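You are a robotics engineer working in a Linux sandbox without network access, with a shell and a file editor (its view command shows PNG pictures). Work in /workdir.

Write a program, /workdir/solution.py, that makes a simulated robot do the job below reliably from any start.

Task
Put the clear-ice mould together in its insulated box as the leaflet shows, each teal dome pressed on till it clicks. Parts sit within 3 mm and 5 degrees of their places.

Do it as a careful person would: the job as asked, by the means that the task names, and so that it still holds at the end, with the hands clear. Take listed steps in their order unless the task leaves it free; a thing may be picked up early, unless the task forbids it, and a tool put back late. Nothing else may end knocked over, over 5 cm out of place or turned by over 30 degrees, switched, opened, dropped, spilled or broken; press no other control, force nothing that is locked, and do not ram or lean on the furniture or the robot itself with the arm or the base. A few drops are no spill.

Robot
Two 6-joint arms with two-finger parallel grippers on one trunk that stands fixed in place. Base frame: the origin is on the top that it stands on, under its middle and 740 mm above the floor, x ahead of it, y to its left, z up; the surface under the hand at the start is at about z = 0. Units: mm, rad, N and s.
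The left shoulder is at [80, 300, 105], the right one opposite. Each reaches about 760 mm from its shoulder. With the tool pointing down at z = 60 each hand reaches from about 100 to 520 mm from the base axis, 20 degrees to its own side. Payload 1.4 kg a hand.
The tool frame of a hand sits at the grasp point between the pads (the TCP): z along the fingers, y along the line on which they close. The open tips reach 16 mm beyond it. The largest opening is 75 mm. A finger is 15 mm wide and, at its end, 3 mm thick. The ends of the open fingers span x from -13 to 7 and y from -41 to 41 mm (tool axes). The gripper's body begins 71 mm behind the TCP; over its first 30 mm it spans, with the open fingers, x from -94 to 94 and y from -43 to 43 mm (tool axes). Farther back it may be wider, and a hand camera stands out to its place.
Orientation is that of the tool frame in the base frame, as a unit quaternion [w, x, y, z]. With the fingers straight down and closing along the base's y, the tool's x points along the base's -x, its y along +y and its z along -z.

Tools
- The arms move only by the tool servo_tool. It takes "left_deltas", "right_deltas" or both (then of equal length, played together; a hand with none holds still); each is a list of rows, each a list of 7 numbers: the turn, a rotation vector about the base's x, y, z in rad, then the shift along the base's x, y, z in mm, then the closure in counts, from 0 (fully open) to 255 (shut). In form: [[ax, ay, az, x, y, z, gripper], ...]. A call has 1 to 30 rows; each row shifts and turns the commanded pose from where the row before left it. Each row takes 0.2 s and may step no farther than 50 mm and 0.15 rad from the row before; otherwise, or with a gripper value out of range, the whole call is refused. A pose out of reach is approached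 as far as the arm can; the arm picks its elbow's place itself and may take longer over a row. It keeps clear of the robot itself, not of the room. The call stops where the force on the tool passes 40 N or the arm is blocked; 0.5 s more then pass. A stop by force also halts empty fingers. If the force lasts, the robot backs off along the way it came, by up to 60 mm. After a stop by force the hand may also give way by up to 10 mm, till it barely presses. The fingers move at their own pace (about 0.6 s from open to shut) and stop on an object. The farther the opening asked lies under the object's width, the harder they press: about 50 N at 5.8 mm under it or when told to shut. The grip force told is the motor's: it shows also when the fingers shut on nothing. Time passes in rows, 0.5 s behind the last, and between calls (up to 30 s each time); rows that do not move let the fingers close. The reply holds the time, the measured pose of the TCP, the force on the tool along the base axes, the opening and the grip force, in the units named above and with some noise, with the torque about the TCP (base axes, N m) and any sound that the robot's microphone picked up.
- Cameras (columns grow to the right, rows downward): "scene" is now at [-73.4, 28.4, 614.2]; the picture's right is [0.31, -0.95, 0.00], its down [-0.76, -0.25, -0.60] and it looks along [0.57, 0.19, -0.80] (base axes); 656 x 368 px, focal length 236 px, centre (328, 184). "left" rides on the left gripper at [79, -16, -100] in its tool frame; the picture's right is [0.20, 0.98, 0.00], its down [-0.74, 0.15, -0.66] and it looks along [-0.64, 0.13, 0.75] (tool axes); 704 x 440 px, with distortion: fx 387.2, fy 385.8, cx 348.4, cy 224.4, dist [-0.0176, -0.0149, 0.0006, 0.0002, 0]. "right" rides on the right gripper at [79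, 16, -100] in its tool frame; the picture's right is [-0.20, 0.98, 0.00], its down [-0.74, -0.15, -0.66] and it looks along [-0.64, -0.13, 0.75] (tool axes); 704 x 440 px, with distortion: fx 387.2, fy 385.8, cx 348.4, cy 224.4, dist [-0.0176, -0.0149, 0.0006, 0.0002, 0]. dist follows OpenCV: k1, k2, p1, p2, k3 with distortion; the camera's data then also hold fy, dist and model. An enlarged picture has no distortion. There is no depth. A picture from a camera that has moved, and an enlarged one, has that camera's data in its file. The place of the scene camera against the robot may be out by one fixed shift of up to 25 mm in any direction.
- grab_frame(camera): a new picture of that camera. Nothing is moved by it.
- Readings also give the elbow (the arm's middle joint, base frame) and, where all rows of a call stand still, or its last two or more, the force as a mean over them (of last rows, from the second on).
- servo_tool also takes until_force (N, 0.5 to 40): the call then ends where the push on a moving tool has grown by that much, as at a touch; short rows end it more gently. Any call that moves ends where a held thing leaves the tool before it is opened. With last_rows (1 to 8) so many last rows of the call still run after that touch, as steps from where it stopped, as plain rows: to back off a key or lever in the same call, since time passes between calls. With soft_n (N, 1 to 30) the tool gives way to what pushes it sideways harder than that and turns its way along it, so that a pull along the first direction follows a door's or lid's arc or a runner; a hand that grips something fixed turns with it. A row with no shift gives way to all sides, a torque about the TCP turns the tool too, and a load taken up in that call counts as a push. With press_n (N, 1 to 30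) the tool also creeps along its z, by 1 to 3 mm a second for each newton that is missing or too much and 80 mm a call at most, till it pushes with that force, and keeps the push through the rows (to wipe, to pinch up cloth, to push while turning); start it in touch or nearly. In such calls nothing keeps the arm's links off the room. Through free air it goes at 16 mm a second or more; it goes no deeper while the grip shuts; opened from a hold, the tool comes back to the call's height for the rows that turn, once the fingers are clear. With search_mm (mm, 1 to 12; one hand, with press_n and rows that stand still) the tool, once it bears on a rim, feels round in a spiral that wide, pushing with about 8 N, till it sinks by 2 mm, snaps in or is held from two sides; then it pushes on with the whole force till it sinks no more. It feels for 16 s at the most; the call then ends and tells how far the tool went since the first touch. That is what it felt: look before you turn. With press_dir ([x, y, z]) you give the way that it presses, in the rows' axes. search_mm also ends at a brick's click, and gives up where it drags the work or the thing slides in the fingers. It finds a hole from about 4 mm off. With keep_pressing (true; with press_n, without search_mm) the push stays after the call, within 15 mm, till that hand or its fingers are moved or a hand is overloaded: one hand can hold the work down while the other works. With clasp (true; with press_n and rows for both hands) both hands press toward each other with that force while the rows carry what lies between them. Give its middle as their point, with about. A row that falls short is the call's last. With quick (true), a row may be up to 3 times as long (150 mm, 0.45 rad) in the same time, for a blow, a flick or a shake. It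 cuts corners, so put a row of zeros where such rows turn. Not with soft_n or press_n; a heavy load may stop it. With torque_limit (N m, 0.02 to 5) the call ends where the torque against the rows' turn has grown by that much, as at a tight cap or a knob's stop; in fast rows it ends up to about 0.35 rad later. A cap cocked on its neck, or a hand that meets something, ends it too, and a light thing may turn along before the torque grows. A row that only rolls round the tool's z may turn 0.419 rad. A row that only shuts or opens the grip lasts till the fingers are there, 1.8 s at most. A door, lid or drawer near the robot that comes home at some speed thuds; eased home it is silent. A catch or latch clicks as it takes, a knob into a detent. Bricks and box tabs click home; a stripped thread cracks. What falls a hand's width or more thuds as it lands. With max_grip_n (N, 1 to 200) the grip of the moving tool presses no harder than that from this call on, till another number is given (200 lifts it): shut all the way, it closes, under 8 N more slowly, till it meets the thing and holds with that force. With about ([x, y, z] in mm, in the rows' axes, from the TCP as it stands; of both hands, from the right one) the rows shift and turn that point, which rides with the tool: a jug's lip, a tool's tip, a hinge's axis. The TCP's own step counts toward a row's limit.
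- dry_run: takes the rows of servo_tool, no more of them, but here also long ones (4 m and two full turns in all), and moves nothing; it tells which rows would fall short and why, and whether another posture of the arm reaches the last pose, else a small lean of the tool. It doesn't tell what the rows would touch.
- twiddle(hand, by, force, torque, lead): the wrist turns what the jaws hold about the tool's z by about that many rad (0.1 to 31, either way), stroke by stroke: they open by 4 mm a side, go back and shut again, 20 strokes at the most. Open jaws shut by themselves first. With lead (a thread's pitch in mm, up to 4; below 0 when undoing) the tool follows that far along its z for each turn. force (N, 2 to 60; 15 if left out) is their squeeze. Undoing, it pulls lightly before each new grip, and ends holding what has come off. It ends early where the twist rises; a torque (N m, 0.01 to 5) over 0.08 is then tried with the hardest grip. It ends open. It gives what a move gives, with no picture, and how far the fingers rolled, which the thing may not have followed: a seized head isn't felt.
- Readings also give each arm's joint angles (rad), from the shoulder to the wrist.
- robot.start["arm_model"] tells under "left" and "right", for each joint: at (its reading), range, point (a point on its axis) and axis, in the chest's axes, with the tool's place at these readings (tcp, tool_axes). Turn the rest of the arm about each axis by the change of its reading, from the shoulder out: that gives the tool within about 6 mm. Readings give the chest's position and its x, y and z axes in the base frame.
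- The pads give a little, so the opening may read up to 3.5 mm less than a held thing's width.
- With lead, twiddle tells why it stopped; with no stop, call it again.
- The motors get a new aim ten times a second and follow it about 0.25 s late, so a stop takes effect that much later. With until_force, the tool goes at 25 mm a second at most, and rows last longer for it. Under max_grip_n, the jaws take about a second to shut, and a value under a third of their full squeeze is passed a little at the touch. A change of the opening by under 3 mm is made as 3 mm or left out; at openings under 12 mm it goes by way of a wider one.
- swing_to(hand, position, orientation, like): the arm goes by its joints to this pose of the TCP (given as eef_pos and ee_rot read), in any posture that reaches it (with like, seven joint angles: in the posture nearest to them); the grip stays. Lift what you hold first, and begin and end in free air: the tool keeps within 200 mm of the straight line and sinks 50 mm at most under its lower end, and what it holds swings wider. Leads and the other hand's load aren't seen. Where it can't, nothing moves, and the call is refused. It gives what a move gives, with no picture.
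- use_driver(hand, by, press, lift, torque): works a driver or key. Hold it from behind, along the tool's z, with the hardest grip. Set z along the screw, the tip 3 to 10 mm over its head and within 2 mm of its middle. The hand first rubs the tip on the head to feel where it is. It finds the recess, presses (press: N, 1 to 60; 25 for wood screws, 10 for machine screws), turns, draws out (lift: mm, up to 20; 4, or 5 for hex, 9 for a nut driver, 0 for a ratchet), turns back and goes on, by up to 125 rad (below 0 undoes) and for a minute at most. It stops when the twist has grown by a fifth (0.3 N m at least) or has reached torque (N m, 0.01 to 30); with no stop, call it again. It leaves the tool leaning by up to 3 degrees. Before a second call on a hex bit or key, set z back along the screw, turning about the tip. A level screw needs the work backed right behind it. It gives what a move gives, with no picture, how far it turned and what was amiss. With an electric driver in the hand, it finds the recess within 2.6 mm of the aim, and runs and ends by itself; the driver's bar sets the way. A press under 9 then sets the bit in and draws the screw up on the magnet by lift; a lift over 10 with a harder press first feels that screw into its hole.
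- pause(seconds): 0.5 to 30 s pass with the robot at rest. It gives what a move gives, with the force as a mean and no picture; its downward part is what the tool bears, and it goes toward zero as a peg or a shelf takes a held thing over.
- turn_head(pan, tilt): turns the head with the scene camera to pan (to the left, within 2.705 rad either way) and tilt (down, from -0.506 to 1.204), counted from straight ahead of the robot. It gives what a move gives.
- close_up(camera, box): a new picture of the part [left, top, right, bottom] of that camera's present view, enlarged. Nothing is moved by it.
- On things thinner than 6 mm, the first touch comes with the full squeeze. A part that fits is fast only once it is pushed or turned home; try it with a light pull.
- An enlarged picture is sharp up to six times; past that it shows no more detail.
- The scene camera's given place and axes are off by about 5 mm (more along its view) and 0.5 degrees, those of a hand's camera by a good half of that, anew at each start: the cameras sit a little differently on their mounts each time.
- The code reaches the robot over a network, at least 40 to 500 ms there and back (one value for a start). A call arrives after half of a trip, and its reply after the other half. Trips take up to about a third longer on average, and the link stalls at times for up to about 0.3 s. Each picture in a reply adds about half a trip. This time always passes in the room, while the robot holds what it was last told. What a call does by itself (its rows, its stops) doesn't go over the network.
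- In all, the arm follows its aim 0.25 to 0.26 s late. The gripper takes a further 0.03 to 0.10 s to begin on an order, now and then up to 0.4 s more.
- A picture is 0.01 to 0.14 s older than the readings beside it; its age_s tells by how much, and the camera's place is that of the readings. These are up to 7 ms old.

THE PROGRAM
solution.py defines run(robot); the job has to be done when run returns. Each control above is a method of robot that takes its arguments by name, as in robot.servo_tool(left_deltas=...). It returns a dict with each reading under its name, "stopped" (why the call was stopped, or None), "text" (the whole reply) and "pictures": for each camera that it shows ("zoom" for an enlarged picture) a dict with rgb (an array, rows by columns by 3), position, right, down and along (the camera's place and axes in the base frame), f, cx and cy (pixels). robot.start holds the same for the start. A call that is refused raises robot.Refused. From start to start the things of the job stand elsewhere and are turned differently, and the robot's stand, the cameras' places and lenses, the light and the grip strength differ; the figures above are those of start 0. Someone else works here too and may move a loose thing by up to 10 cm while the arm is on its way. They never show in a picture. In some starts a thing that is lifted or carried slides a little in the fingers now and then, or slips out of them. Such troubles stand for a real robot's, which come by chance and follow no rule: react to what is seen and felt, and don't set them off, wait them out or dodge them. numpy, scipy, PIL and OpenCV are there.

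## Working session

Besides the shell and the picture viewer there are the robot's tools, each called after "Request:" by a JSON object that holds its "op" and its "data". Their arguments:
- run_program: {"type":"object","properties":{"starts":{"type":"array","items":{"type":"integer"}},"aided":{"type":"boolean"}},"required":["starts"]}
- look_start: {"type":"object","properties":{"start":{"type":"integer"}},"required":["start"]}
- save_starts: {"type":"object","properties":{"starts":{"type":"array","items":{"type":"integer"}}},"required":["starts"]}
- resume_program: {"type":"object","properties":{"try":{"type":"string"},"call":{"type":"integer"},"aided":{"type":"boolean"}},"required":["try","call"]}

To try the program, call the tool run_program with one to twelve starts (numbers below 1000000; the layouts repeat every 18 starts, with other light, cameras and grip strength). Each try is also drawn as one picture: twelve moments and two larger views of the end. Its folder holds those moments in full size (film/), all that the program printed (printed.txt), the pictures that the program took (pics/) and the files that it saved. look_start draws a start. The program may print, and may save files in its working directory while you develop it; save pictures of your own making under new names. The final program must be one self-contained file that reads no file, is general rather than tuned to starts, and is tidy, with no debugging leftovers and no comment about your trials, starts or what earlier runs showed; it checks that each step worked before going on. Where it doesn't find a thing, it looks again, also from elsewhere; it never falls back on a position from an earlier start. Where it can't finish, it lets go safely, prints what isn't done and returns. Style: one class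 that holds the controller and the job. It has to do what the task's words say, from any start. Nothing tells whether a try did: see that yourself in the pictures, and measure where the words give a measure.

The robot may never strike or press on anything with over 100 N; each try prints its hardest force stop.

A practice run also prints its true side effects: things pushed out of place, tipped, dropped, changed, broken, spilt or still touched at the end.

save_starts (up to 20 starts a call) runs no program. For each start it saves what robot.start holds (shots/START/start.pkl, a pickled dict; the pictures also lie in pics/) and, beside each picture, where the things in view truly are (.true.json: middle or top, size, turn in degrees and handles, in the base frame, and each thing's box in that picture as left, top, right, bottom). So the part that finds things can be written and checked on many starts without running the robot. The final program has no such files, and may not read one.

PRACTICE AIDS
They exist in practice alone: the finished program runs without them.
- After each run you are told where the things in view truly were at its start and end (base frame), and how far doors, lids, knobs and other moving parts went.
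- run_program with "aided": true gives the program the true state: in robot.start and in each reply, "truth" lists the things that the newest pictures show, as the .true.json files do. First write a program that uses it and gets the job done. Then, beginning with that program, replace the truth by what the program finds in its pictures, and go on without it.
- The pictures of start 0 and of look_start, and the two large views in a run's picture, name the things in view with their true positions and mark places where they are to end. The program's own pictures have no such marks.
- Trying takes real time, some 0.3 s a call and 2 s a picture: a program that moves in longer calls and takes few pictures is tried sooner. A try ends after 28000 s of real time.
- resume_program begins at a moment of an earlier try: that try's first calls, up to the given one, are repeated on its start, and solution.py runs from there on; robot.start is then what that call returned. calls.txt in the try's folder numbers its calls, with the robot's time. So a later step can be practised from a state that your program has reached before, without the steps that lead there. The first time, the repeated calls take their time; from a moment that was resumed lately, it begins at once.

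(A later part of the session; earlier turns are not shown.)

```bash
cd /workdir; wc -l src/*.py; cat src/a_kin.py src/b_shapes.py
```

```text
  186 src/a_kin.py
  192 src/b_shapes.py
  199 src/c_vision.py
   72 src/d_parts.py
  572 src/e_job.py
 1221 total
"""Puts the clear-ice mould together: long baffles, short baffles, deck, cups, domes and vents.

Every part is found in the pictures, and its edges are fitted to a model of its shape. One Kalman filter holds
the places of the parts together with the errors of the arms and the cameras. Units: mm, rad and N.
"""
from itertools import permutations
from types import SimpleNamespace as Record

import cv2
import numpy as np
from scipy.spatial import ConvexHull
from scipy.spatial.transform import Rotation

X, Y, Z = np.eye(3)


# ---------------------------------------------------------------- poses

def rot(vector):
    vector = np.asarray(vector, float)
    angle, K = norm(vector)[..., None, None] / np.pi, np.cross(np.eye(3), vector[..., None, :])
    return np.eye(3) + np.sinc(angle) * K + np.sinc(angle / 2) ** 2 / 2 * K @ K


def spin(axis, angle):
    return rot(np.multiply.outer(angle, axis))


def rotvec(T):
    return Rotation.from_matrix(T[:3, :3]).as_rotvec()


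def pose(R=np.eye(3), p=(0, 0, 0)):
    T = np.zeros(np.broadcast_shapes(np.shape(R)[:-2], np.shape(p)[:-1]) + (4, 4))
    T[..., :3, :3], T[..., :3, 3], T[..., 3, 3] = R, p, 1
    return T


def shift(p):
    return pose(p=p)


def twist(x):
    return pose(rot(x[:3]), x[3:])


def inv(T):
    return np.linalg.inv(T)


def apply(T, points):
    return np.asarray(points, float) @ np.swapaxes(T[..., :3, :3], -1, -2) + (T[..., None, :3, 3] if T.ndim > 2 else T[:3, 3])


def adjoint(T):
    R = T[:3, :3]
    return np.block([[R, np.zeros((3, 3))], [np.cross(T[:3, 3], R.T).T, R]])


def norm(v):
    return np.linalg.norm(v, axis=-1)


def unit(v):
    return np.asarray(v, float) / np.maximum(norm(v), 1e-9)[..., None]


def ortho(M):
    u, _, vt = np.linalg.svd(M)
    return u @ vt


def smooth(s):
    s = np.clip(s, 0, 1)
    return s * s * (3 - 2 * s)


def heading(T):
    return np.arctan2(T[1, 0], T[0, 0])


def lean(T):
    return np.arccos(np.clip(T[2, 2], -1, 1))


# ---------------------------------------------------------------- the arms

DOWN = np.diag([-1., 1, -1])
SIDE = {'left': 1, 'right': -1}
JOINT_ZERO = np.array([0, 0, 1, 1, 1, 0]) * np.pi / 2
JOINT_SIGN = {'left': np.array([-1, 1, 1, 1, 1, 1]), 'right': np.array([1, 1, 1, 1, -1, -1])}
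JOINT_AXES = np.array([Z, Y, Y, Y, X, Z])
LINKS = np.array([[20, 0, 105], [0, 0, 264], [245, 0, 60], [0, 0, -74], [0, 0, 0], [-44, 0, -166.3]])
PAD = np.array([0, 0, 11.])                                     # where the pads take hold, in the tool's frame
STIFFNESS = np.array([80e3, 80e3, 80e3, 10e3, 10e3, 10e3])      # N mm / rad
FRICTION = np.array([5.5, 6, 14, 12, 11, 9]) / 1000             # rad that a joint trails its command,
LOAD_FRICTION = np.array([0, 1.7, 0, 0, 0, 0]) / 1000           # and more for each N m that it bears
DROOP = np.array([0, -3, -3, 0, 0, 0]) / 1000


def camera_mount(hand):
    k = SIDE[hand]
    return pose(ortho([[.2026 * k, -.7384, -.6432], [.9793, .153 * k, .1328 * k], [0, -.6568, .7541]]), (78.7, -16.3 * k, -100))


def shoulder(hand):
    return np.array([60., 300 * SIDE[hand], 0])


def forward(hand, q):
    """The tool's pose, and a point on each joint's axis and that axis, for one posture or many."""
    R, p, points, axes = np.eye(3), shoulder(hand) + np.zeros(q.shape[:-1] + (1,)), [], []
    for j in range(6):
        R = R @ spin(JOINT_AXES[j], q[..., j])
        points.append(p)
        axes.append(R @ JOINT_AXES[j])
        p = p + R @ LINKS[j]
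    return pose(R @ DOWN, p), np.stack(points, -2), np.stack(axes, -2)


def inverse(hand, T):
    """The joint angles for one tool pose or many; the elbow is straight where it is out of reach."""
    R = T[..., :3, :3] @ DOWN
    wrist = T[..., :3, 3] - R @ LINKS[5] - shoulder(hand)
    pan = np.arctan2(wrist[..., 1], wrist[..., 0])
    M = spin(Z, -pan) @ R
    pitch = np.arctan2(M[..., 0, 2], M[..., 2, 2])
    out = norm(wrist[..., :2]) - LINKS[3, 2] * np.sin(pitch) - LINKS[0, 0]
    up = wrist[..., 2] - LINKS[3, 2] * np.cos(pitch) - LINKS[0, 2]
    upper, fore = norm(LINKS[1:3])
    bend = np.arccos(np.clip((out ** 2 + up ** 2 - upper ** 2 - fore ** 2) / (2 * upper * fore), -1, 1))
    lift = np.arctan2(out, up) - np.arctan2(fore * np.sin(bend), upper + fore * np.cos(bend))
    elbow = bend - np.arctan2(LINKS[2, 0], LINKS[2, 2])
    return np.stack([pan, lift, elbow, pitch - lift - elbow, -np.arcsin(np.clip(M[..., 1, 2], -1, 1)),
                     np.arctan2(M[..., 1, 0], M[..., 1, 1])], -1)


def tool_turn(azimuth, tilt):
    """Fingers down, then tilted to point toward the azimuth; they close along a level line."""
    return spin(Z, azimuth) @ spin(Y, -np.asarray(tilt)) @ DOWN


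def gravity_load(T, points, axes):
    """The torque of the arm's weight on each joint, in N m."""
    centres = np.concatenate([(points[..., 1:3, :] + points[..., 2:4, :]) / 2, points[..., 4:5, :], apply(T, [(0, 0, -110)])], -2)
    weights = np.triu(np.ones((6, 4)), -1) * [12, 10, 5, 9] / 1000
    levers = weights @ centres - weights.sum(1)[:, None] * points
    return (np.cross(levers, -Z) * axes).sum(-1)


def wrist_reach(hand, q):
    return ((forward(hand, q)[1][..., 4, :] - shoulder(hand)) * (spin(Z, q[..., 0]) @ X)).sum(-1)


def raised(hand, q, height):
    """The posture with the tool raised by the shoulder joint alone."""
    return q - np.multiply.outer(height / norm(forward(hand, q)[0][..., :2, 3] - forward(hand, q)[1][..., 1, :2]), np.eye(6)[1])


def yielding(hand, q, force):
    """How far the joints' command has to lie beyond the posture for the pads to push with this force."""
    T, points, axes = forward(hand, q)
    return np.cross(axes, apply(T, [PAD]) - points) @ force / STIFFNESS


def hardest_press(hand, q):
    """The downward force from which on the command would lie so far off that the arm counts as blocked."""
    give = forward(hand, q + yielding(hand, q, -20 * Z))[0][..., :3, 3] - forward(hand, q)[0][..., :3, 3]
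    return 20 * 138 / norm(give)


def hand_spheres(hand, gap):
    """The gripper as spheres: centre in the tool's frame, radius, and the clearance that it would like."""
    edges = [(5.7, 0, 16), (5.7, 2.6, 16), (-5.5, 0, 15.6), (-5.5, 2.6, 15.6), (5.8, 5, 2), (-18, 0, 1.4), (-18, 4, 1.4),
             (5.9, 0, -11.6), (5.9, 7.5, -11.6), (-30, 8, -16), (6.2, 12, -24), (6, 0, -30), (6, 18, -38), (-47, 0, -39), (-47, 20, -39)]
    fingers = [(x, k * (gap / 2 + y), z, .5, 2.5) for x, y, z in edges for k in (-1, 1)]
    roots = [(x, k * (gap / 2 + 18), -63, 17, 8) for x in (-6, -36, -66) for k in (-1, 1)]
    body = [(x, y, -96, 30, 12) for x in (-15, -70) for y in (-20, 20)] + [(-44, 0, -130, 42, 12), (-44, 0, -170, 46, 12)]
    camera = [(x, y * SIDE[hand], z, 10, 12) for x, z in ((90, -94), (101, -106), (68, -112), (38, -100)) for y in (-33, -16, 1)]
    return np.array(fingers + roots + body + camera)


def link_spheres(points):
    """The centres of spheres of 42 mm along the upper arm (the first four), the forearm and the wrist."""
    return np.stack([points[..., j, :] * (1 - t) + points[..., j + 1, :] * t for j in (1, 2) for t in (.25, .5, .75, 1)]
                    + [points[..., 4, :]], -2)


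# ---------------------------------------------------------------- shapes
# An edge is a point, its tangent and the normals of the two faces that meet there. A solid is a set of half-spaces.
# The tone tells whether a shape is stronger (1) or weaker (-1) in its colour than what lies behind it, or either (0).

def line(a, b, n1, n2, step=3.):
    d = np.subtract(b, a, dtype=float)
    n = max(1, int(norm(d) / step + .537))
    edges = np.tile([a, unit(d), unit(n1), unit(n2)], (n, 1, 1))
    edges[:, 0] += np.outer((np.arange(n) + .5) / n, d)
    return edges


def circle(n):
    return spin(Z, (np.arange(n) + .3) * 2 * np.pi / n) @ X


def ring(centre, r, n1, n2):
    out = circle(int(24 + r // 10 * 16))
    return np.stack([centre + r * out, np.cross(Z, out), unit(n1[0] * out + n1[1] * Z), unit(n2[0] * out + n2[1] * Z)], 1)


def prism(profile, axes, low, high, step=3.):
    """The edges of a counter-clockwise profile in the first two axes, drawn out along the third."""
    basis = np.eye(3)[list(axes)]
    d = np.roll(profile, -1, 0) - profile
    normals, p, w = np.c_[d[:, 1], -d[:, 0]] @ basis[:2], profile @ basis[:2], basis[2]
    edges = []
    for i in range(len(p)):
        edges += [line(p[i] + h * w, p[(i + 1) % len(p)] + h * w, normals[i], n, step) for h, n in ((low, -w), (high, w))]
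        if d[i - 1, 0] * d[i, 1] > d[i - 1, 1] * d[i, 0]:
            edges.append(line(p[i] + low * w, p[i] + high * w, normals[i - 1], normals[i], step))
    return np.concatenate(edges)


def hull(points):
    planes = ConvexHull(points).equations
    return planes[np.unique(planes.round(4), axis=0, return_index=True)[1]]


def corners(xs, ys, zs):
    return np.array([(x, y, z) for x in xs for y in ys for z in zs], float)


def block(xs, ys, zs):
    return hull(corners(xs, ys, zs))


def drum(*profile):
    return hull(np.concatenate([(r - .15) * circle(20) + z * Z for r, z in profile]))


def shape(colour, tone, edges, solids, lathe=np.zeros((0, 4))):
    tones = np.concatenate([np.full(len(e), t) for e, t in zip(edges, np.broadcast_to(tone, len(edges)))])
    return Record(colour=colour, tones=tones, edges=np.concatenate(edges), solids=solids, lathe=lathe)


def turned_shape(colour, profile, solids):
    """A body of revolution, from its (radius, height) profile, which runs up the outside."""
    p = np.array(profile, float)
    d = np.diff(p, axis=0)
    normals = unit(np.c_[d[:, 1], -d[:, 0]])
    rings = [ring(p[i, 1] * Z, p[i, 0], normals[i - 1], normals[i])
             for i in range(1, len(d)) if d[i - 1, 0] * d[i, 1] > d[i - 1, 1] * d[i, 0]]
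    lathe = [(*(p[i] + t * d[i]), *normals[i]) for i in range(len(d)) if normals[i, 0] > .1
             for t in np.arange(.8, norm(d[i]), 1.5) / norm(d[i])]
    return shape(colour, 1, rings, solids, np.array(lathe))


def box_shape(length=135.54, width=67.57, height=77.1, bevel=4.4, wall=17.74, rib=3.27, depth=7.73, top=70.6):
    rim, solids, guides = [], [], []
    for u, v, a, b in ((X, Y, length, width), (-X, Y, length, width), (Y, X, width, length), (-Y, X, width, length)):
        for inset, z, n in ((0, height - bevel, u), (bevel, height, Z)):
            rim.append(line(u * (a - inset) - v * (b - inset) + z * Z, u * (a - inset) + v * (b - inset) + z * Z, n, u + Z, 4))
        section = ((a, 0, 0), (a, 0, height - bevel), (a - bevel, bevel, height), (a - wall + bevel, bevel, height),
                   (a - wall + .8, 0, height - bevel), (a - wall + .8, 0, 0))
        solids.append(hull([u * p + k * v * (b - q) + z * Z for k in (-1, 1) for p, q, z in section]))
    for i, j, _ in corners((-1, 1), (-1, 1), (0,)):
        rim.append(line((i * length, j * width, 8), (i * length, j * width, height - bevel - 2), i * X, j * Y, 4))
    section = np.array([(2.5, 15), (2.5 + rib, 15), (2.5 + rib, top), (1.44 + rib, top), (2.5, top - 3.9)])
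    for end, row, k in corners((-1, 1), (-31, 31), (-1, 1)):
        ends = sorted((end * (length - wall - depth), end * (length - wall)))
        profile = (section * (k, 1) + (row, 0))[::int(k)]
        edges = prism(profile, (1, 2, 0), *ends, 2)
        guides.append(edges[edges[:, 0, 2] > 23])
        solids.append(hull([(x, *p) for p in profile for x in ends]))
    return shape('light', [-1] * len(rim) + [1] * len(guides), rim + guides, solids)


def baffle_shape(colour, tone, length, pitch, slotted_top, gap=2.55, bevel=1.4, mouth=1.5, depth=28.8):
    slot = [(gap + mouth, 56), (gap, 56 - mouth), (gap, 56 - depth)]
    slot += [(-x, z) for x, z in slot[::-1]]
    end = [(length - bevel, 0), (length, bevel), (length, 56 - bevel), (length - bevel, 56)]
    profile = np.array(end + [(c + x, z) for c in (pitch, -pitch) for x, z in slot] + [(-x, z) for x, z in end[::-1]])
    spans = ((-length, -pitch - gap), (gap - pitch, pitch - gap), (pitch + gap, length))
    solids = [block((a + .2, b - .2), (-2, 2), (1, 55)) for a, b in spans]
    solids.append(block((-length, length), (-2, 2), (1, 56 - depth) if slotted_top else (depth, 55)))
    if not slotted_top:
        profile = (profile * (1, -1) + (0, 56))[::-1]
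    return shape(colour, tone, [prism(profile, (0, 2, 1), -2, 2, 2.5)], solids)


def deck_shape(length=117., width=48.85, pitch=78.08, r=27.6, tab=15.5, inner=41.42, outer=45.57, top=26.):
    plate = prism(np.array([(-length, -width), (length, -width), (length, width), (-length, width)]), (0, 1, 2), 0, 6)
    holes = [ring(k * pitch * X + 6 * Z, r, (0, 1), (-1, 0)) for k in (-1, 0, 1)]
    sides = ((inner, outer), (-outer, -inner))
    tabs = [prism(np.array([(-tab, a), (tab, a), (tab, b), (-tab, b)]), (0, 1, 2), 6, top, 2) for a, b in sides]
    return shape('light', 0, [e[e[:, 0, 2] > 5.9] for e in (plate, *holes)] + [e[e[:, 0, 2] > 7] for e in tabs],
                 [block((-tab, tab), side, (6, top)) for side in sides] + [block((-length, length), (-width, width), (0, 6))])


def cup_shape():
    bowl = [(15.6, 0), (21.45, 4), (26, 10), (30, 18.8), (30, 28)]
    return turned_shape('blue', [(0, 0), *bowl, (25.66, 28), (25.66, 32), (24.1, 32), (23, 24)], [drum(*bowl), drum((25.66, 28), (25.66, 32))])


def dome_shape():
    cap = [(29.9, 0), (29.9, 11), (27.7, 16), (23.9, 21), (18.3, 26), (9, 29.5)]
    return turned_shape('teal', [(0, 0), *cap, (9, 36), (5.15, 36), (4.8, 33)], [drum(*cap), drum((9, 29.5), (9, 36))])


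def vent_shape():
    stem = [(2.8, 0), (3.1, 2), (3.1, 10.9)]
    return turned_shape('yellow', [(0, 0), *stem, (9, 10.9), (9, 25), (7.54, 25), (7.54, 16)], [drum((9, 10.9), (9, 25))])


FINGER_INNER = np.array([[4.93, 0, 15.69], [-5.49, 0, 15.6], [-18.05, 0, 1.42], [-46.85, 0, -39.28]])
FINGER_OUTER = np.array([[5.72, 2.59, 16.03], [5.85, 7.45, -11.62], [6.17, 12.2, -23.67], [6., 24.77, -53.23]])


def finger(gap, k, points):
    return (points + gap / 2 * Y) * (1, k, 1)


def finger_shape(gap):
    edges = []
    for k in (-1, 1):
        inner, outer = finger(gap, k, FINGER_INNER), finger(gap, k, FINGER_OUTER)
        edges += [line(.88 * a + .12 * b, .12 * a + .88 * b, -k * Y, np.cross(Y, b - a), norm(b - a) / 13) for a, b in zip(inner, inner[1:])]
        edges += [line(.85 * a + .15 * b, .15 * a + .85 * b, X, (-.6, k, 0), norm(b - a) / 14) for a, b in zip(outer, outer[1:])]
    return shape('light', -1, edges, [])


def gripper_solids(gap):
    """What hides things of the gripper, a little on the large side, in the tool's frame."""
    tip = np.r_[FINGER_INNER[:3], FINGER_OUTER[:2], [[5.8, 0, -11.6], [-6, 3, 16], [-25, 6, -8]]]
    root = np.r_[FINGER_INNER[2:], FINGER_OUTER[1:], [[6, 0, -11.6], [6, 0, -64], [8, 34, -64], [-50, 20, -42], [-80, 0, -64], [-80, 30, -64]]]
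    grow = corners((-.8, .8), (-.5, .8), (-.8, .8))
    solids = [hull(finger(gap, k, (points[:, None] + grow).reshape(-1, 3))) for k in (-1, 1) for points in (tip, root)]
    return solids + [block((-90, 10), (-48, 48), (-105, -60))]


def moved(T, solids):
    back = inv(T)
    return [planes @ back for planes in solids]


def hidden(points, eye, solids):
    out = np.zeros(len(points), bool)
    for planes in solids:
        a, b = points @ planes[:, :3].T + planes[:, 3], planes[:, :3] @ eye + planes[:, 3]
        with np.errstate(all='ignore'):
            t = a / (a - b)
        enter, leave = np.where((a > 0) & (b <= 0), t, 0).max(1), np.where((a <= 0) & (b > 0), t, 1).min(1)
        out |= (enter < leave) & ~((a > 0) & (b > 0)).any(1)
    return out


def outline(form, eye):
    """The silhouette of a shape, and the creases round its bright top faces, as seen from the eye."""
    P, D, N1, N2 = form.edges.transpose(1, 0, 2)
    view = unit(eye - P)
    f1, f2 = (N1 * view).sum(1), (N2 * view).sum(1)
    crease = (f1 > 0) & (f2 > 0)
    first = np.where(crease, N1[:, 2] > N2[:, 2], f1 > 0)[:, None]
    face, other = np.where(first, N1, N2), np.where(first, N2, N1)
    inward = np.cross(face, D)
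    inward *= -np.sign((inward * other).sum(1))[:, None]
    top = face[:, 2] > .6
    seen = np.where(crease, (form.tones >= 0) & top & (face[:, 2] - other[:, 2] > .6) & ((face * view).sum(1) > .08),
                    np.maximum(f1, f2) > .03)
    tone = np.where(crease | top & (form.tones == 0), 1, form.tones)

    r, z, nr, nz = np.tile(form.lathe, (2, 1)).T
    cosine = (nr * r - nz * (eye[2] - z)) / (nr * norm(eye[:2]) + 1e-9)
    a = np.arctan2(eye[1], eye[0]) + np.repeat([1, -1], len(form.lathe)) * np.arccos(np.clip(cosine, -1, 1))
    Q, N = np.c_[r * np.cos(a), r * np.sin(a), z], np.c_[nr * np.cos(a), nr * np.sin(a), nz]
    seen = np.r_[seen, np.abs(cosine) < .98]
    seen[seen] = ~hidden(np.r_[P + .3 * (N1 + N2), Q + .6 * N][seen], eye, form.solids)
    return Record(points=np.r_[P, Q], along=np.r_[D, unit(np.cross(N, eye - Q))], inward=np.r_[inward, -N], seen=seen,
                  crease=np.r_[crease, np.zeros(len(Q), bool)], tone=np.r_[tone, np.ones(len(Q))])
```

```bash
cd /workdir; cat src/c_vision.py src/d_parts.py
```

```text
# ---------------------------------------------------------------- pictures

COLOURS = {'light': (.33, .34, .33), 'teal': (-1, .6, .4), 'blue': (-1, 0, 1), 'yellow': (-.3, 1.2, -1.2), 'orange': (1.3, -1.6, 0)}


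def picture(camera, data):
    axes = ortho(np.array([data['right'], data['down'], data['along']], float).T)
    return Record(camera=camera, rgb=data['rgb'], size=np.array(data['rgb'].shape[1::-1]), told=pose(axes, data['position']),
                  f=np.array([data['f'], data.get('fy', data['f'])]), centre=np.array([data['cx'], data['cy']]) - .5,
                  dist=np.array(data.get('dist', np.zeros(5))), planes={})


def plane(pic, colour):
    if colour not in pic.planes:
        pic.planes[colour] = cv2.GaussianBlur(pic.rgb.astype(np.float32) @ np.float32(COLOURS[colour]), (0, 0), .7)
    return pic.planes[colour]


def project(pic, points):
    x, y = np.moveaxis(points[..., :2] / np.maximum(points[..., 2:], 1), -1, 0)
    k1, k2, p1, p2, _ = pic.dist
    r2 = np.minimum(x * x + y * y, 2)
    gain = 1 + k1 * r2 + k2 * r2 * r2
    bent = np.stack([x * gain + 2 * p1 * x * y + p2 * (r2 + 2 * x * x), y * gain + p1 * (r2 + 2 * y * y) + 2 * p2 * x * y], -1)
    return bent * pic.f + pic.centre


def in_view(pic, points, border=3):
    uv = project(pic, points)
    return (points[..., 2] > 20) & (uv > border).all(-1) & (uv < pic.size - 1 - border).all(-1)


def sample(image, uv):
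    uv = uv.astype(np.float32)
    return cv2.remap(image, uv[..., 0], uv[..., 1], cv2.INTER_LINEAR, borderMode=cv2.BORDER_REPLICATE)


def trace(pic, form, T, cover):
    """The visible outline of a shape whose pose in the camera is T, thinned out evenly in the picture."""
    o = outline(form, inv(T)[:3, 3])
    C = apply(T, o.points)
    uv = project(pic, C)
    step = project(pic, apply(T, o.points + .2 * o.along)) - uv
    normal = unit(np.c_[step[:, 1], -step[:, 0]])
    normal *= -np.sign((normal * (project(pic, apply(T, o.points + .2 * o.inward)) - uv)).sum(1))[:, None]
    seen = o.seen & in_view(pic, C) & (norm(step) * C[:, 2] > .03 * pic.f[0])
    seen[seen] = ~hidden(C[seen], np.zeros(3), cover)
    i = np.flatnonzero(seen)
    i = i[np.sort(np.unique(np.c_[uv[i] // 3, np.round(normal[i] * 1.2)], axis=0, return_index=True)[1])]
    return Record(index=i, points=o.points[i], uv=uv[i], normal=normal[i], tone=o.tone[i],
                  colour=np.where(o.crease[i], 'light', form.colour), sigma=np.hypot(.45, .12 * pic.f[0] / C[i, 2]))


def find_edges(pic, t, reach):
    """Adds to a trace the three best edges across each of its points."""
    offsets = np.arange(-reach - 1, reach + 1.01, .5)
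    slope = np.zeros((len(t.uv), len(offsets)), np.float32)
    for colour in set(t.colour):
        k = t.colour == colour
        normal = t.normal[k, None]
        for side, way, _ in corners((-1.2, 0, 1.2), (-1, 1), (0,)):
            at = t.uv[k, None] + side * normal[..., ::-1] * (-1, 1) + (offsets + .6 * way)[:, None] * normal
            slope[k] -= way / 3.6 * sample(plane(pic, colour), at)
    slope = np.where(t.tone[:, None] == 0, np.abs(slope), slope * t.tone[:, None])
    a, b, c = slope[:, :-2], slope[:, 1:-1], slope[:, 2:]
    peak = np.where((b >= a) & (b > c) & (b > 1.6), b, 0)
    peak[peak < .2 * peak.max(1, keepdims=True)] = 0
    best = np.argsort(-peak, 1)[:, :3]
    t.strength, skew, curve = (np.take_along_axis(m, best, 1) for m in (peak, a - c, a - 2 * b + c))
    t.found = offsets[1:-1][best] + .25 * skew / np.minimum(curve, -1e-6) * (t.strength > 0)


def misfit(pic, t, T, soft):
    """How far each point lies from its edge (px), its weight, and the derivative by a twist of the shape."""
    C = apply(T, t.points)
    error = ((project(pic, C) - t.uv) * t.normal).sum(1)[:, None] - t.found
    scale = np.hypot(soft, 2 * t.sigma)
    best = (np.sqrt(t.strength) / (1 + (error / scale[:, None]) ** 2)).argmax(1)[:, None]
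    error, strength = (np.take_along_axis(m, best, 1)[:, 0] for m in (error, t.strength))
    weight = np.minimum(strength / 5, 1) / (1 + (1.6 * error / scale) ** 2) ** 2 / (t.sigma ** 2 + soft ** 2 / 4)
    t.hit = (strength > 0) & (np.abs(error) < 2.2 * t.sigma)
    m = t.normal * pic.f / C[:, 2:]
    G = np.c_[m, -(m * C[:, :2]).sum(1) / C[:, 2]] @ T[:3, :3]
    return error, weight, np.c_[np.cross(t.points, G), G]


def point_motion(pic, T, points, root):
    """How the points move in the picture with each of the twists in root."""
    uv = project(pic, apply(T, points))
    return np.stack([project(pic, apply(T @ twist(.01 * x), points)) - uv for x in root.T], -1) / .01


def coarse_guesses(pic, t, motion, count):
    """The best of many trial poses, laid out along the ways in which the outline is least certain."""
    across = (motion * t.normal[..., None]).sum(1)
    _, spread, ways = np.linalg.svd(motion.reshape(-1, 6) / np.sqrt(len(across)), full_matrices=False)
    cell = max(2., spread[0] / 7, (spread[:3].prod() / 60) ** (1 / 3))
    grids = [np.arange(-n, n + 1) * cell / s for s in spread[:4] for n in [int(3.3 * s / cell)]]
    trials = np.stack(np.meshgrid(*grids), -1).reshape(-1, 4)
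    trials = trials[norm(trials) < 3.4] @ ways[:4]
    keep = np.arange(0, len(across), len(across) // 140 + 1)
    score = np.zeros(len(trials))
    for colour in set(t.colour[keep]):
        k = keep[t.colour[keep] == colour]
        image = cv2.GaussianBlur(plane(pic, colour), (0, 0), .45 * cell)
        slopes = np.dstack([cv2.Sobel(image, -1, 1, 0), cv2.Sobel(image, -1, 0, 1)]) * cell / 16
        at = t.uv[k, None] + np.einsum('pij,tj->pti', motion[k], trials)
        g = np.concatenate([sample(slopes, at[:, i:i + 20000]) for i in range(0, len(trials), 20000)], 1)
        size = norm(g)
        agree = -(g * t.normal[k, None]).sum(-1) / (size + 1e-6)
        agree = np.where(t.tone[k, None] == 0, np.abs(agree), np.maximum(agree * t.tone[k, None], 0))
        score += (agree ** 6 * size / (size + 4) * ((at > 0) & (at < pic.size)).all(-1)).sum(0)
    score *= 1 - .012 * norm(trials) ** 2
    guesses = []
    for _ in range(count):
        guesses.append(trials[score.argmax()])
        score[norm((trials - guesses[-1]) @ ways.T * spread) < 2.5 * cell] = 0
    return guesses, cell


def fit_outline(pic, form, T, covariance, cover):
    """Fits the pose T of a shape in the camera to the picture. The prior is the covariance of a twist of the shape.

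    Returns the twist and its covariance in units of the prior's root, with the share of the outline that was found.
    """
    root = np.linalg.cholesky(covariance)
    t = trace(pic, form, T, cover)
    if len(t.uv) < 12:
        return None
    motion = point_motion(pic, T, t.points, root)
    doubt = np.sqrt((motion ** 2).sum() / len(t.uv))
    gain = max(1, np.sqrt(pic.f[0] / 400))
    guesses, first = [np.zeros(6)], 3 * doubt + 3
    if doubt > 2.5:
        guesses, cell = coarse_guesses(pic, t, motion, 3)
        first = 2.5 * cell + 2
    fits = []
    for u in guesses:
        for reach in [r for r in (first, first / 2) if r > 5 * gain] + [4 * gain, 2.5 * gain]:
            t = trace(pic, form, T @ twist(root @ u), cover)
            if len(t.uv) < 12:
                break
            find_edges(pic, t, reach)
            for soft in reach * np.array([.6, .45, .3, .2, .1]) * (reach > 3 * gain):
                error, weight, J = misfit(pic, t, T @ twist(root @ u), soft)
                J, weight = J @ root, weight * min(.3, 50 / len(weight))
                information = np.eye(6) + J.T @ (weight[:, None] * J)
                u = u - np.linalg.solve(information, u + J.T @ (weight * error))
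        else:
            fits.append(Record(u=u, covariance=inv(information), root=root, share=t.hit.mean(), hits=t.hit.sum(), trace=t))
    return max(fits, key=lambda fit: fit.hits * fit.share * (1 - .015 * fit.u @ fit.u), default=None)


def likeness(pic, tint):
    """How much each pixel has of a tint, log(red / green) + i log(blue / green). The tint 0 is white."""
    logs = np.log(pic.rgb.astype(np.float32) + 8)
    chroma = logs[..., 0] - logs[..., 1] + 1j * (logs[..., 2] - logs[..., 1])
    grey = (np.abs(chroma) < .15) & (pic.rgb[..., 1] > 70)
    grey.flat[0] = True
    chroma -= chroma[grey].mean()
    if tint == 0:
        return np.clip((logs[..., 1] - np.median(logs[..., 1][grey]) - .15) / .25, 0, 1) * np.exp(-(np.abs(chroma) / .2) ** 2)
    ratio = chroma / tint
    return np.clip(np.minimum(ratio.real / .3 - 1, 5.5 - ratio.real / .4), 0, 1) * np.exp(-(ratio.imag * abs(tint) / .13) ** 2)


def outside(xy, a, b, r):
    """The distance from a rectangle with the half sizes a and b, grown by r."""
    dx, dy = np.abs(xy[..., 0]) - a, np.abs(xy[..., 1]) - b
    return np.hypot(np.maximum(dx, 0), np.maximum(dy, 0)) + np.minimum(np.maximum(dx, dy), 0) - r


def blobs(pic, camera, kind, count):
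    """The likeliest poses of things of a kind, from their colour and size in a plan view. Their y points toward the robot."""
    cell = 3.
    grid = np.stack(np.meshgrid(np.arange(-60, 780, cell), np.arange(-640, 840, cell), [kind.foot + kind.middle]), -1)[:, :, 0]
    points = apply(inv(camera), grid)
    plan = sample(likeness(pic, kind.tint).astype(np.float32), project(pic, points)) * in_view(pic, points)
    a, b, r = kind.footprint
    n = int((np.hypot(a, b) + r + kind.blur + 12) / cell)
    patch = np.stack(np.meshgrid(*[np.arange(-n, n + 1) * cell] * 2), -1)
    yaws = np.arange(0, np.pi, np.pi / 30) if a else [0.]
    scores = []
    for yaw in yaws:
        local = patch @ spin(Z, yaw)[:2, :2]
        d = outside(local, a, b, r)
        hole = np.any([norm(local - (x, 0)) < 25 for x in kind.holes] + [np.zeros(d.shape, bool)], 0)
        inner, outer = (d < 1.5) & ~hole, (d > kind.blur) & (d < kind.blur + 12) | hole
        scores.append(cv2.filter2D(plan, -1, np.float32(inner / inner.sum() - outer / outer.sum()), borderType=cv2.BORDER_CONSTANT))
    score, turn = np.max(scores, 0), np.argmax(scores, 0)
    found = []
    while len(found) < count and score.max() > .15:
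        i = np.unravel_index(score.argmax(), score.shape)
        R = spin(Z, yaws[turn[i]])
        found.append(pose(R @ spin(Z, np.pi * (R[:, 1] @ grid[i] > 0)), (*grid[i][:2], kind.foot)))
        score[norm(grid - grid[i]) < .8 * a + 1.5 * r + 10] = 0
    return found


# ---------------------------------------------------------------- the parts

TILTS = np.radians(np.arange(-30, 50, 3))
HOLE_PITCH = 78.08


def grips(*points, turns=(0,)):
    """The tool's poses in a part's frame for a hold at these points."""
    return np.concatenate([pose(tool_turn(turn, TILTS), p) @ shift(-PAD) for p in points for turn in turns])


def kind(name, form, footprint, height, bulk=None, **more):
    """The footprint is (half length, half width, radius); the bulk is a list of (x, y, *footprint, top)."""
    rounded = footprint[0] == 0
    turns = pose(spin(Z, np.arange(0, 2 * np.pi, np.pi / (15 if rounded else 1))))
    plain = dict(count=3 if rounded else 1, sought=(7, 0 if rounded else .05), foot=0, middle=height / 2, blur=8, holes=(), squeeze=200, slack=.7)
    return Record(name=name, form=form, footprint=footprint, height=height, round=rounded, turns=turns,
                  bulk=np.array(bulk or [(0, 0, *footprint, height)], float), **{**plain, **more})


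def extent(kind, margin):
    """Points round a part, in its frame."""
    a, b, r = kind.footprint
    return corners(np.linspace(-1, 1, int(a / 20) + 2) * (a + r + margin), np.array([-1, 1]) * (b + r + margin), (0, kind.height))


def baffle_at(height, slant=0):
    return pose(spin(X, -np.radians(slant)), height * Z)


def deck_at(aside, height, slanted):
    """The deck with the lower edge of one corner at this height, and pushed toward that corner by so much."""
    corner = np.array([117, 48.85, 0])
    return shift(corner + (aside, aside, height)) @ pose(rot(np.radians((-4, 1.5, 0)) * slanted)) @ shift(-corner)


def backed(tools, back, upright=False):
    """The tool's poses drawn back, either straight up or halfway between that and along the fingers."""
    return shift(back * (Z if upright else unit(Z - tools[..., :3, 2]))) @ tools


# foot: its height as it is stored; width: between the pads; opening, release: of the fingers to take it and to let go;
# route: its poses on the way in, against the seat, each with the height from which it is lined up and sunk there.
BOX = kind('box', box_shape(), (135.5, 67.6, 0), 77.1, tint=-.17 + .16j, blur=30, sought=(15, .07),
           bulk=[(0, k * 58.7, 135.5, 8.9, 0, 77.1) for k in (-1, 1)] + [(k * 126.6, 0, 8.9, 67.6, 0, 77.1) for k in (-1, 1)])
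LONG = kind('long baffle', baffle_shape('light', 0, 117, 39.1, True), (117, 2, 0), 56, foot=6, count=2, sought=(2, .015),
            grips=grips((0, 0, 42), (-20, 0, 42), (20, 0, 42), (60, 0, 42)), width=4, opening=26, release=14,
            route=[(baffle_at(52, 4.5), 14), (baffle_at(26, 1.5), 0), (baffle_at(0), 0)])
SHORT = kind('short baffle', baffle_shape('orange', 1, 49, 31, False), (49, 2, 0), 56, foot=6, count=2, sought=(14, .15), middle=38, tint=.85 - 1.05j, blur=30,
             grips=grips((0, 0, 43), (15, 0, 43)), width=4, opening=26, release=16,
             route=[(baffle_at(53), 13), (baffle_at(22), 11), (baffle_at(0), 0)])
DECK = kind('deck', deck_shape(), (117, 48.9, 0), 26, middle=6, tint=0, blur=3, holes=HOLE_PITCH * np.arange(-1, 2),
            bulk=[(0, 0, 117, 48.9, 0, 6)] + [(0, k * 43.5, 15.5, 2.1, 0, 26) for k in (-1, 1)],
            grips=grips((0, 43.5, 17), turns=(0, np.pi)), width=4.1, opening=26, release=16, slack=.8,
            route=[(deck_at(-2, 1, 1), 11), (deck_at(6, 1, 1), 0), (deck_at(5, 0, 0), 0)])
CUP = kind('cup', cup_shape(), (0, 0, 30), 32, middle=24, tint=-.8 + .5j,
           grips=grips((0, 0, 25.5)), width=60, opening=75, release=67, route=[(shift(2.5 * Z), 14)], slack=1.2, squeeze=25)
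DOME = kind('dome', dome_shape(), (0, 0, 30), 36, middle=13, tint=-.79 - .07j,
            bulk=[(0, 0, 0, 0, 30, 18), (0, 0, 0, 0, 22, 28), (0, 0, 0, 0, 9, 36)],
            grips=grips((0, 0, 11)), width=60, opening=75, release=67, route=[(shift(2 * Z), 11)], slack=.6)
VENT = kind('vent', vent_shape(), (0, 0, 9), 25, middle=19, tint=.22 - 1.2j,
            grips=grips((0, 0, 19.5)), width=18, opening=40, release=32, route=[(shift(0 * Z), 17)], slack=.5, squeeze=20)

# The leaflet's steps: what goes in, what carries it, and its seats on each of those.
STEPS = [(LONG, BOX, [shift((0, k * 31, 16)) for k in (-1, 1)]),
         (SHORT, BOX, [pose(spin(Z, np.pi / 2), (k * 39.1, 0, 16)) for k in (-1, 1)]),
         (DECK, BOX, [shift((0, 0, 72))]),
         (CUP, DECK, [shift((x, 0, -13)) for x in DECK.holes]),
         (DOME, CUP, [shift((0, 0, 28))]),
         (VENT, DOME, [shift((0, 0, 25.1))])]
```

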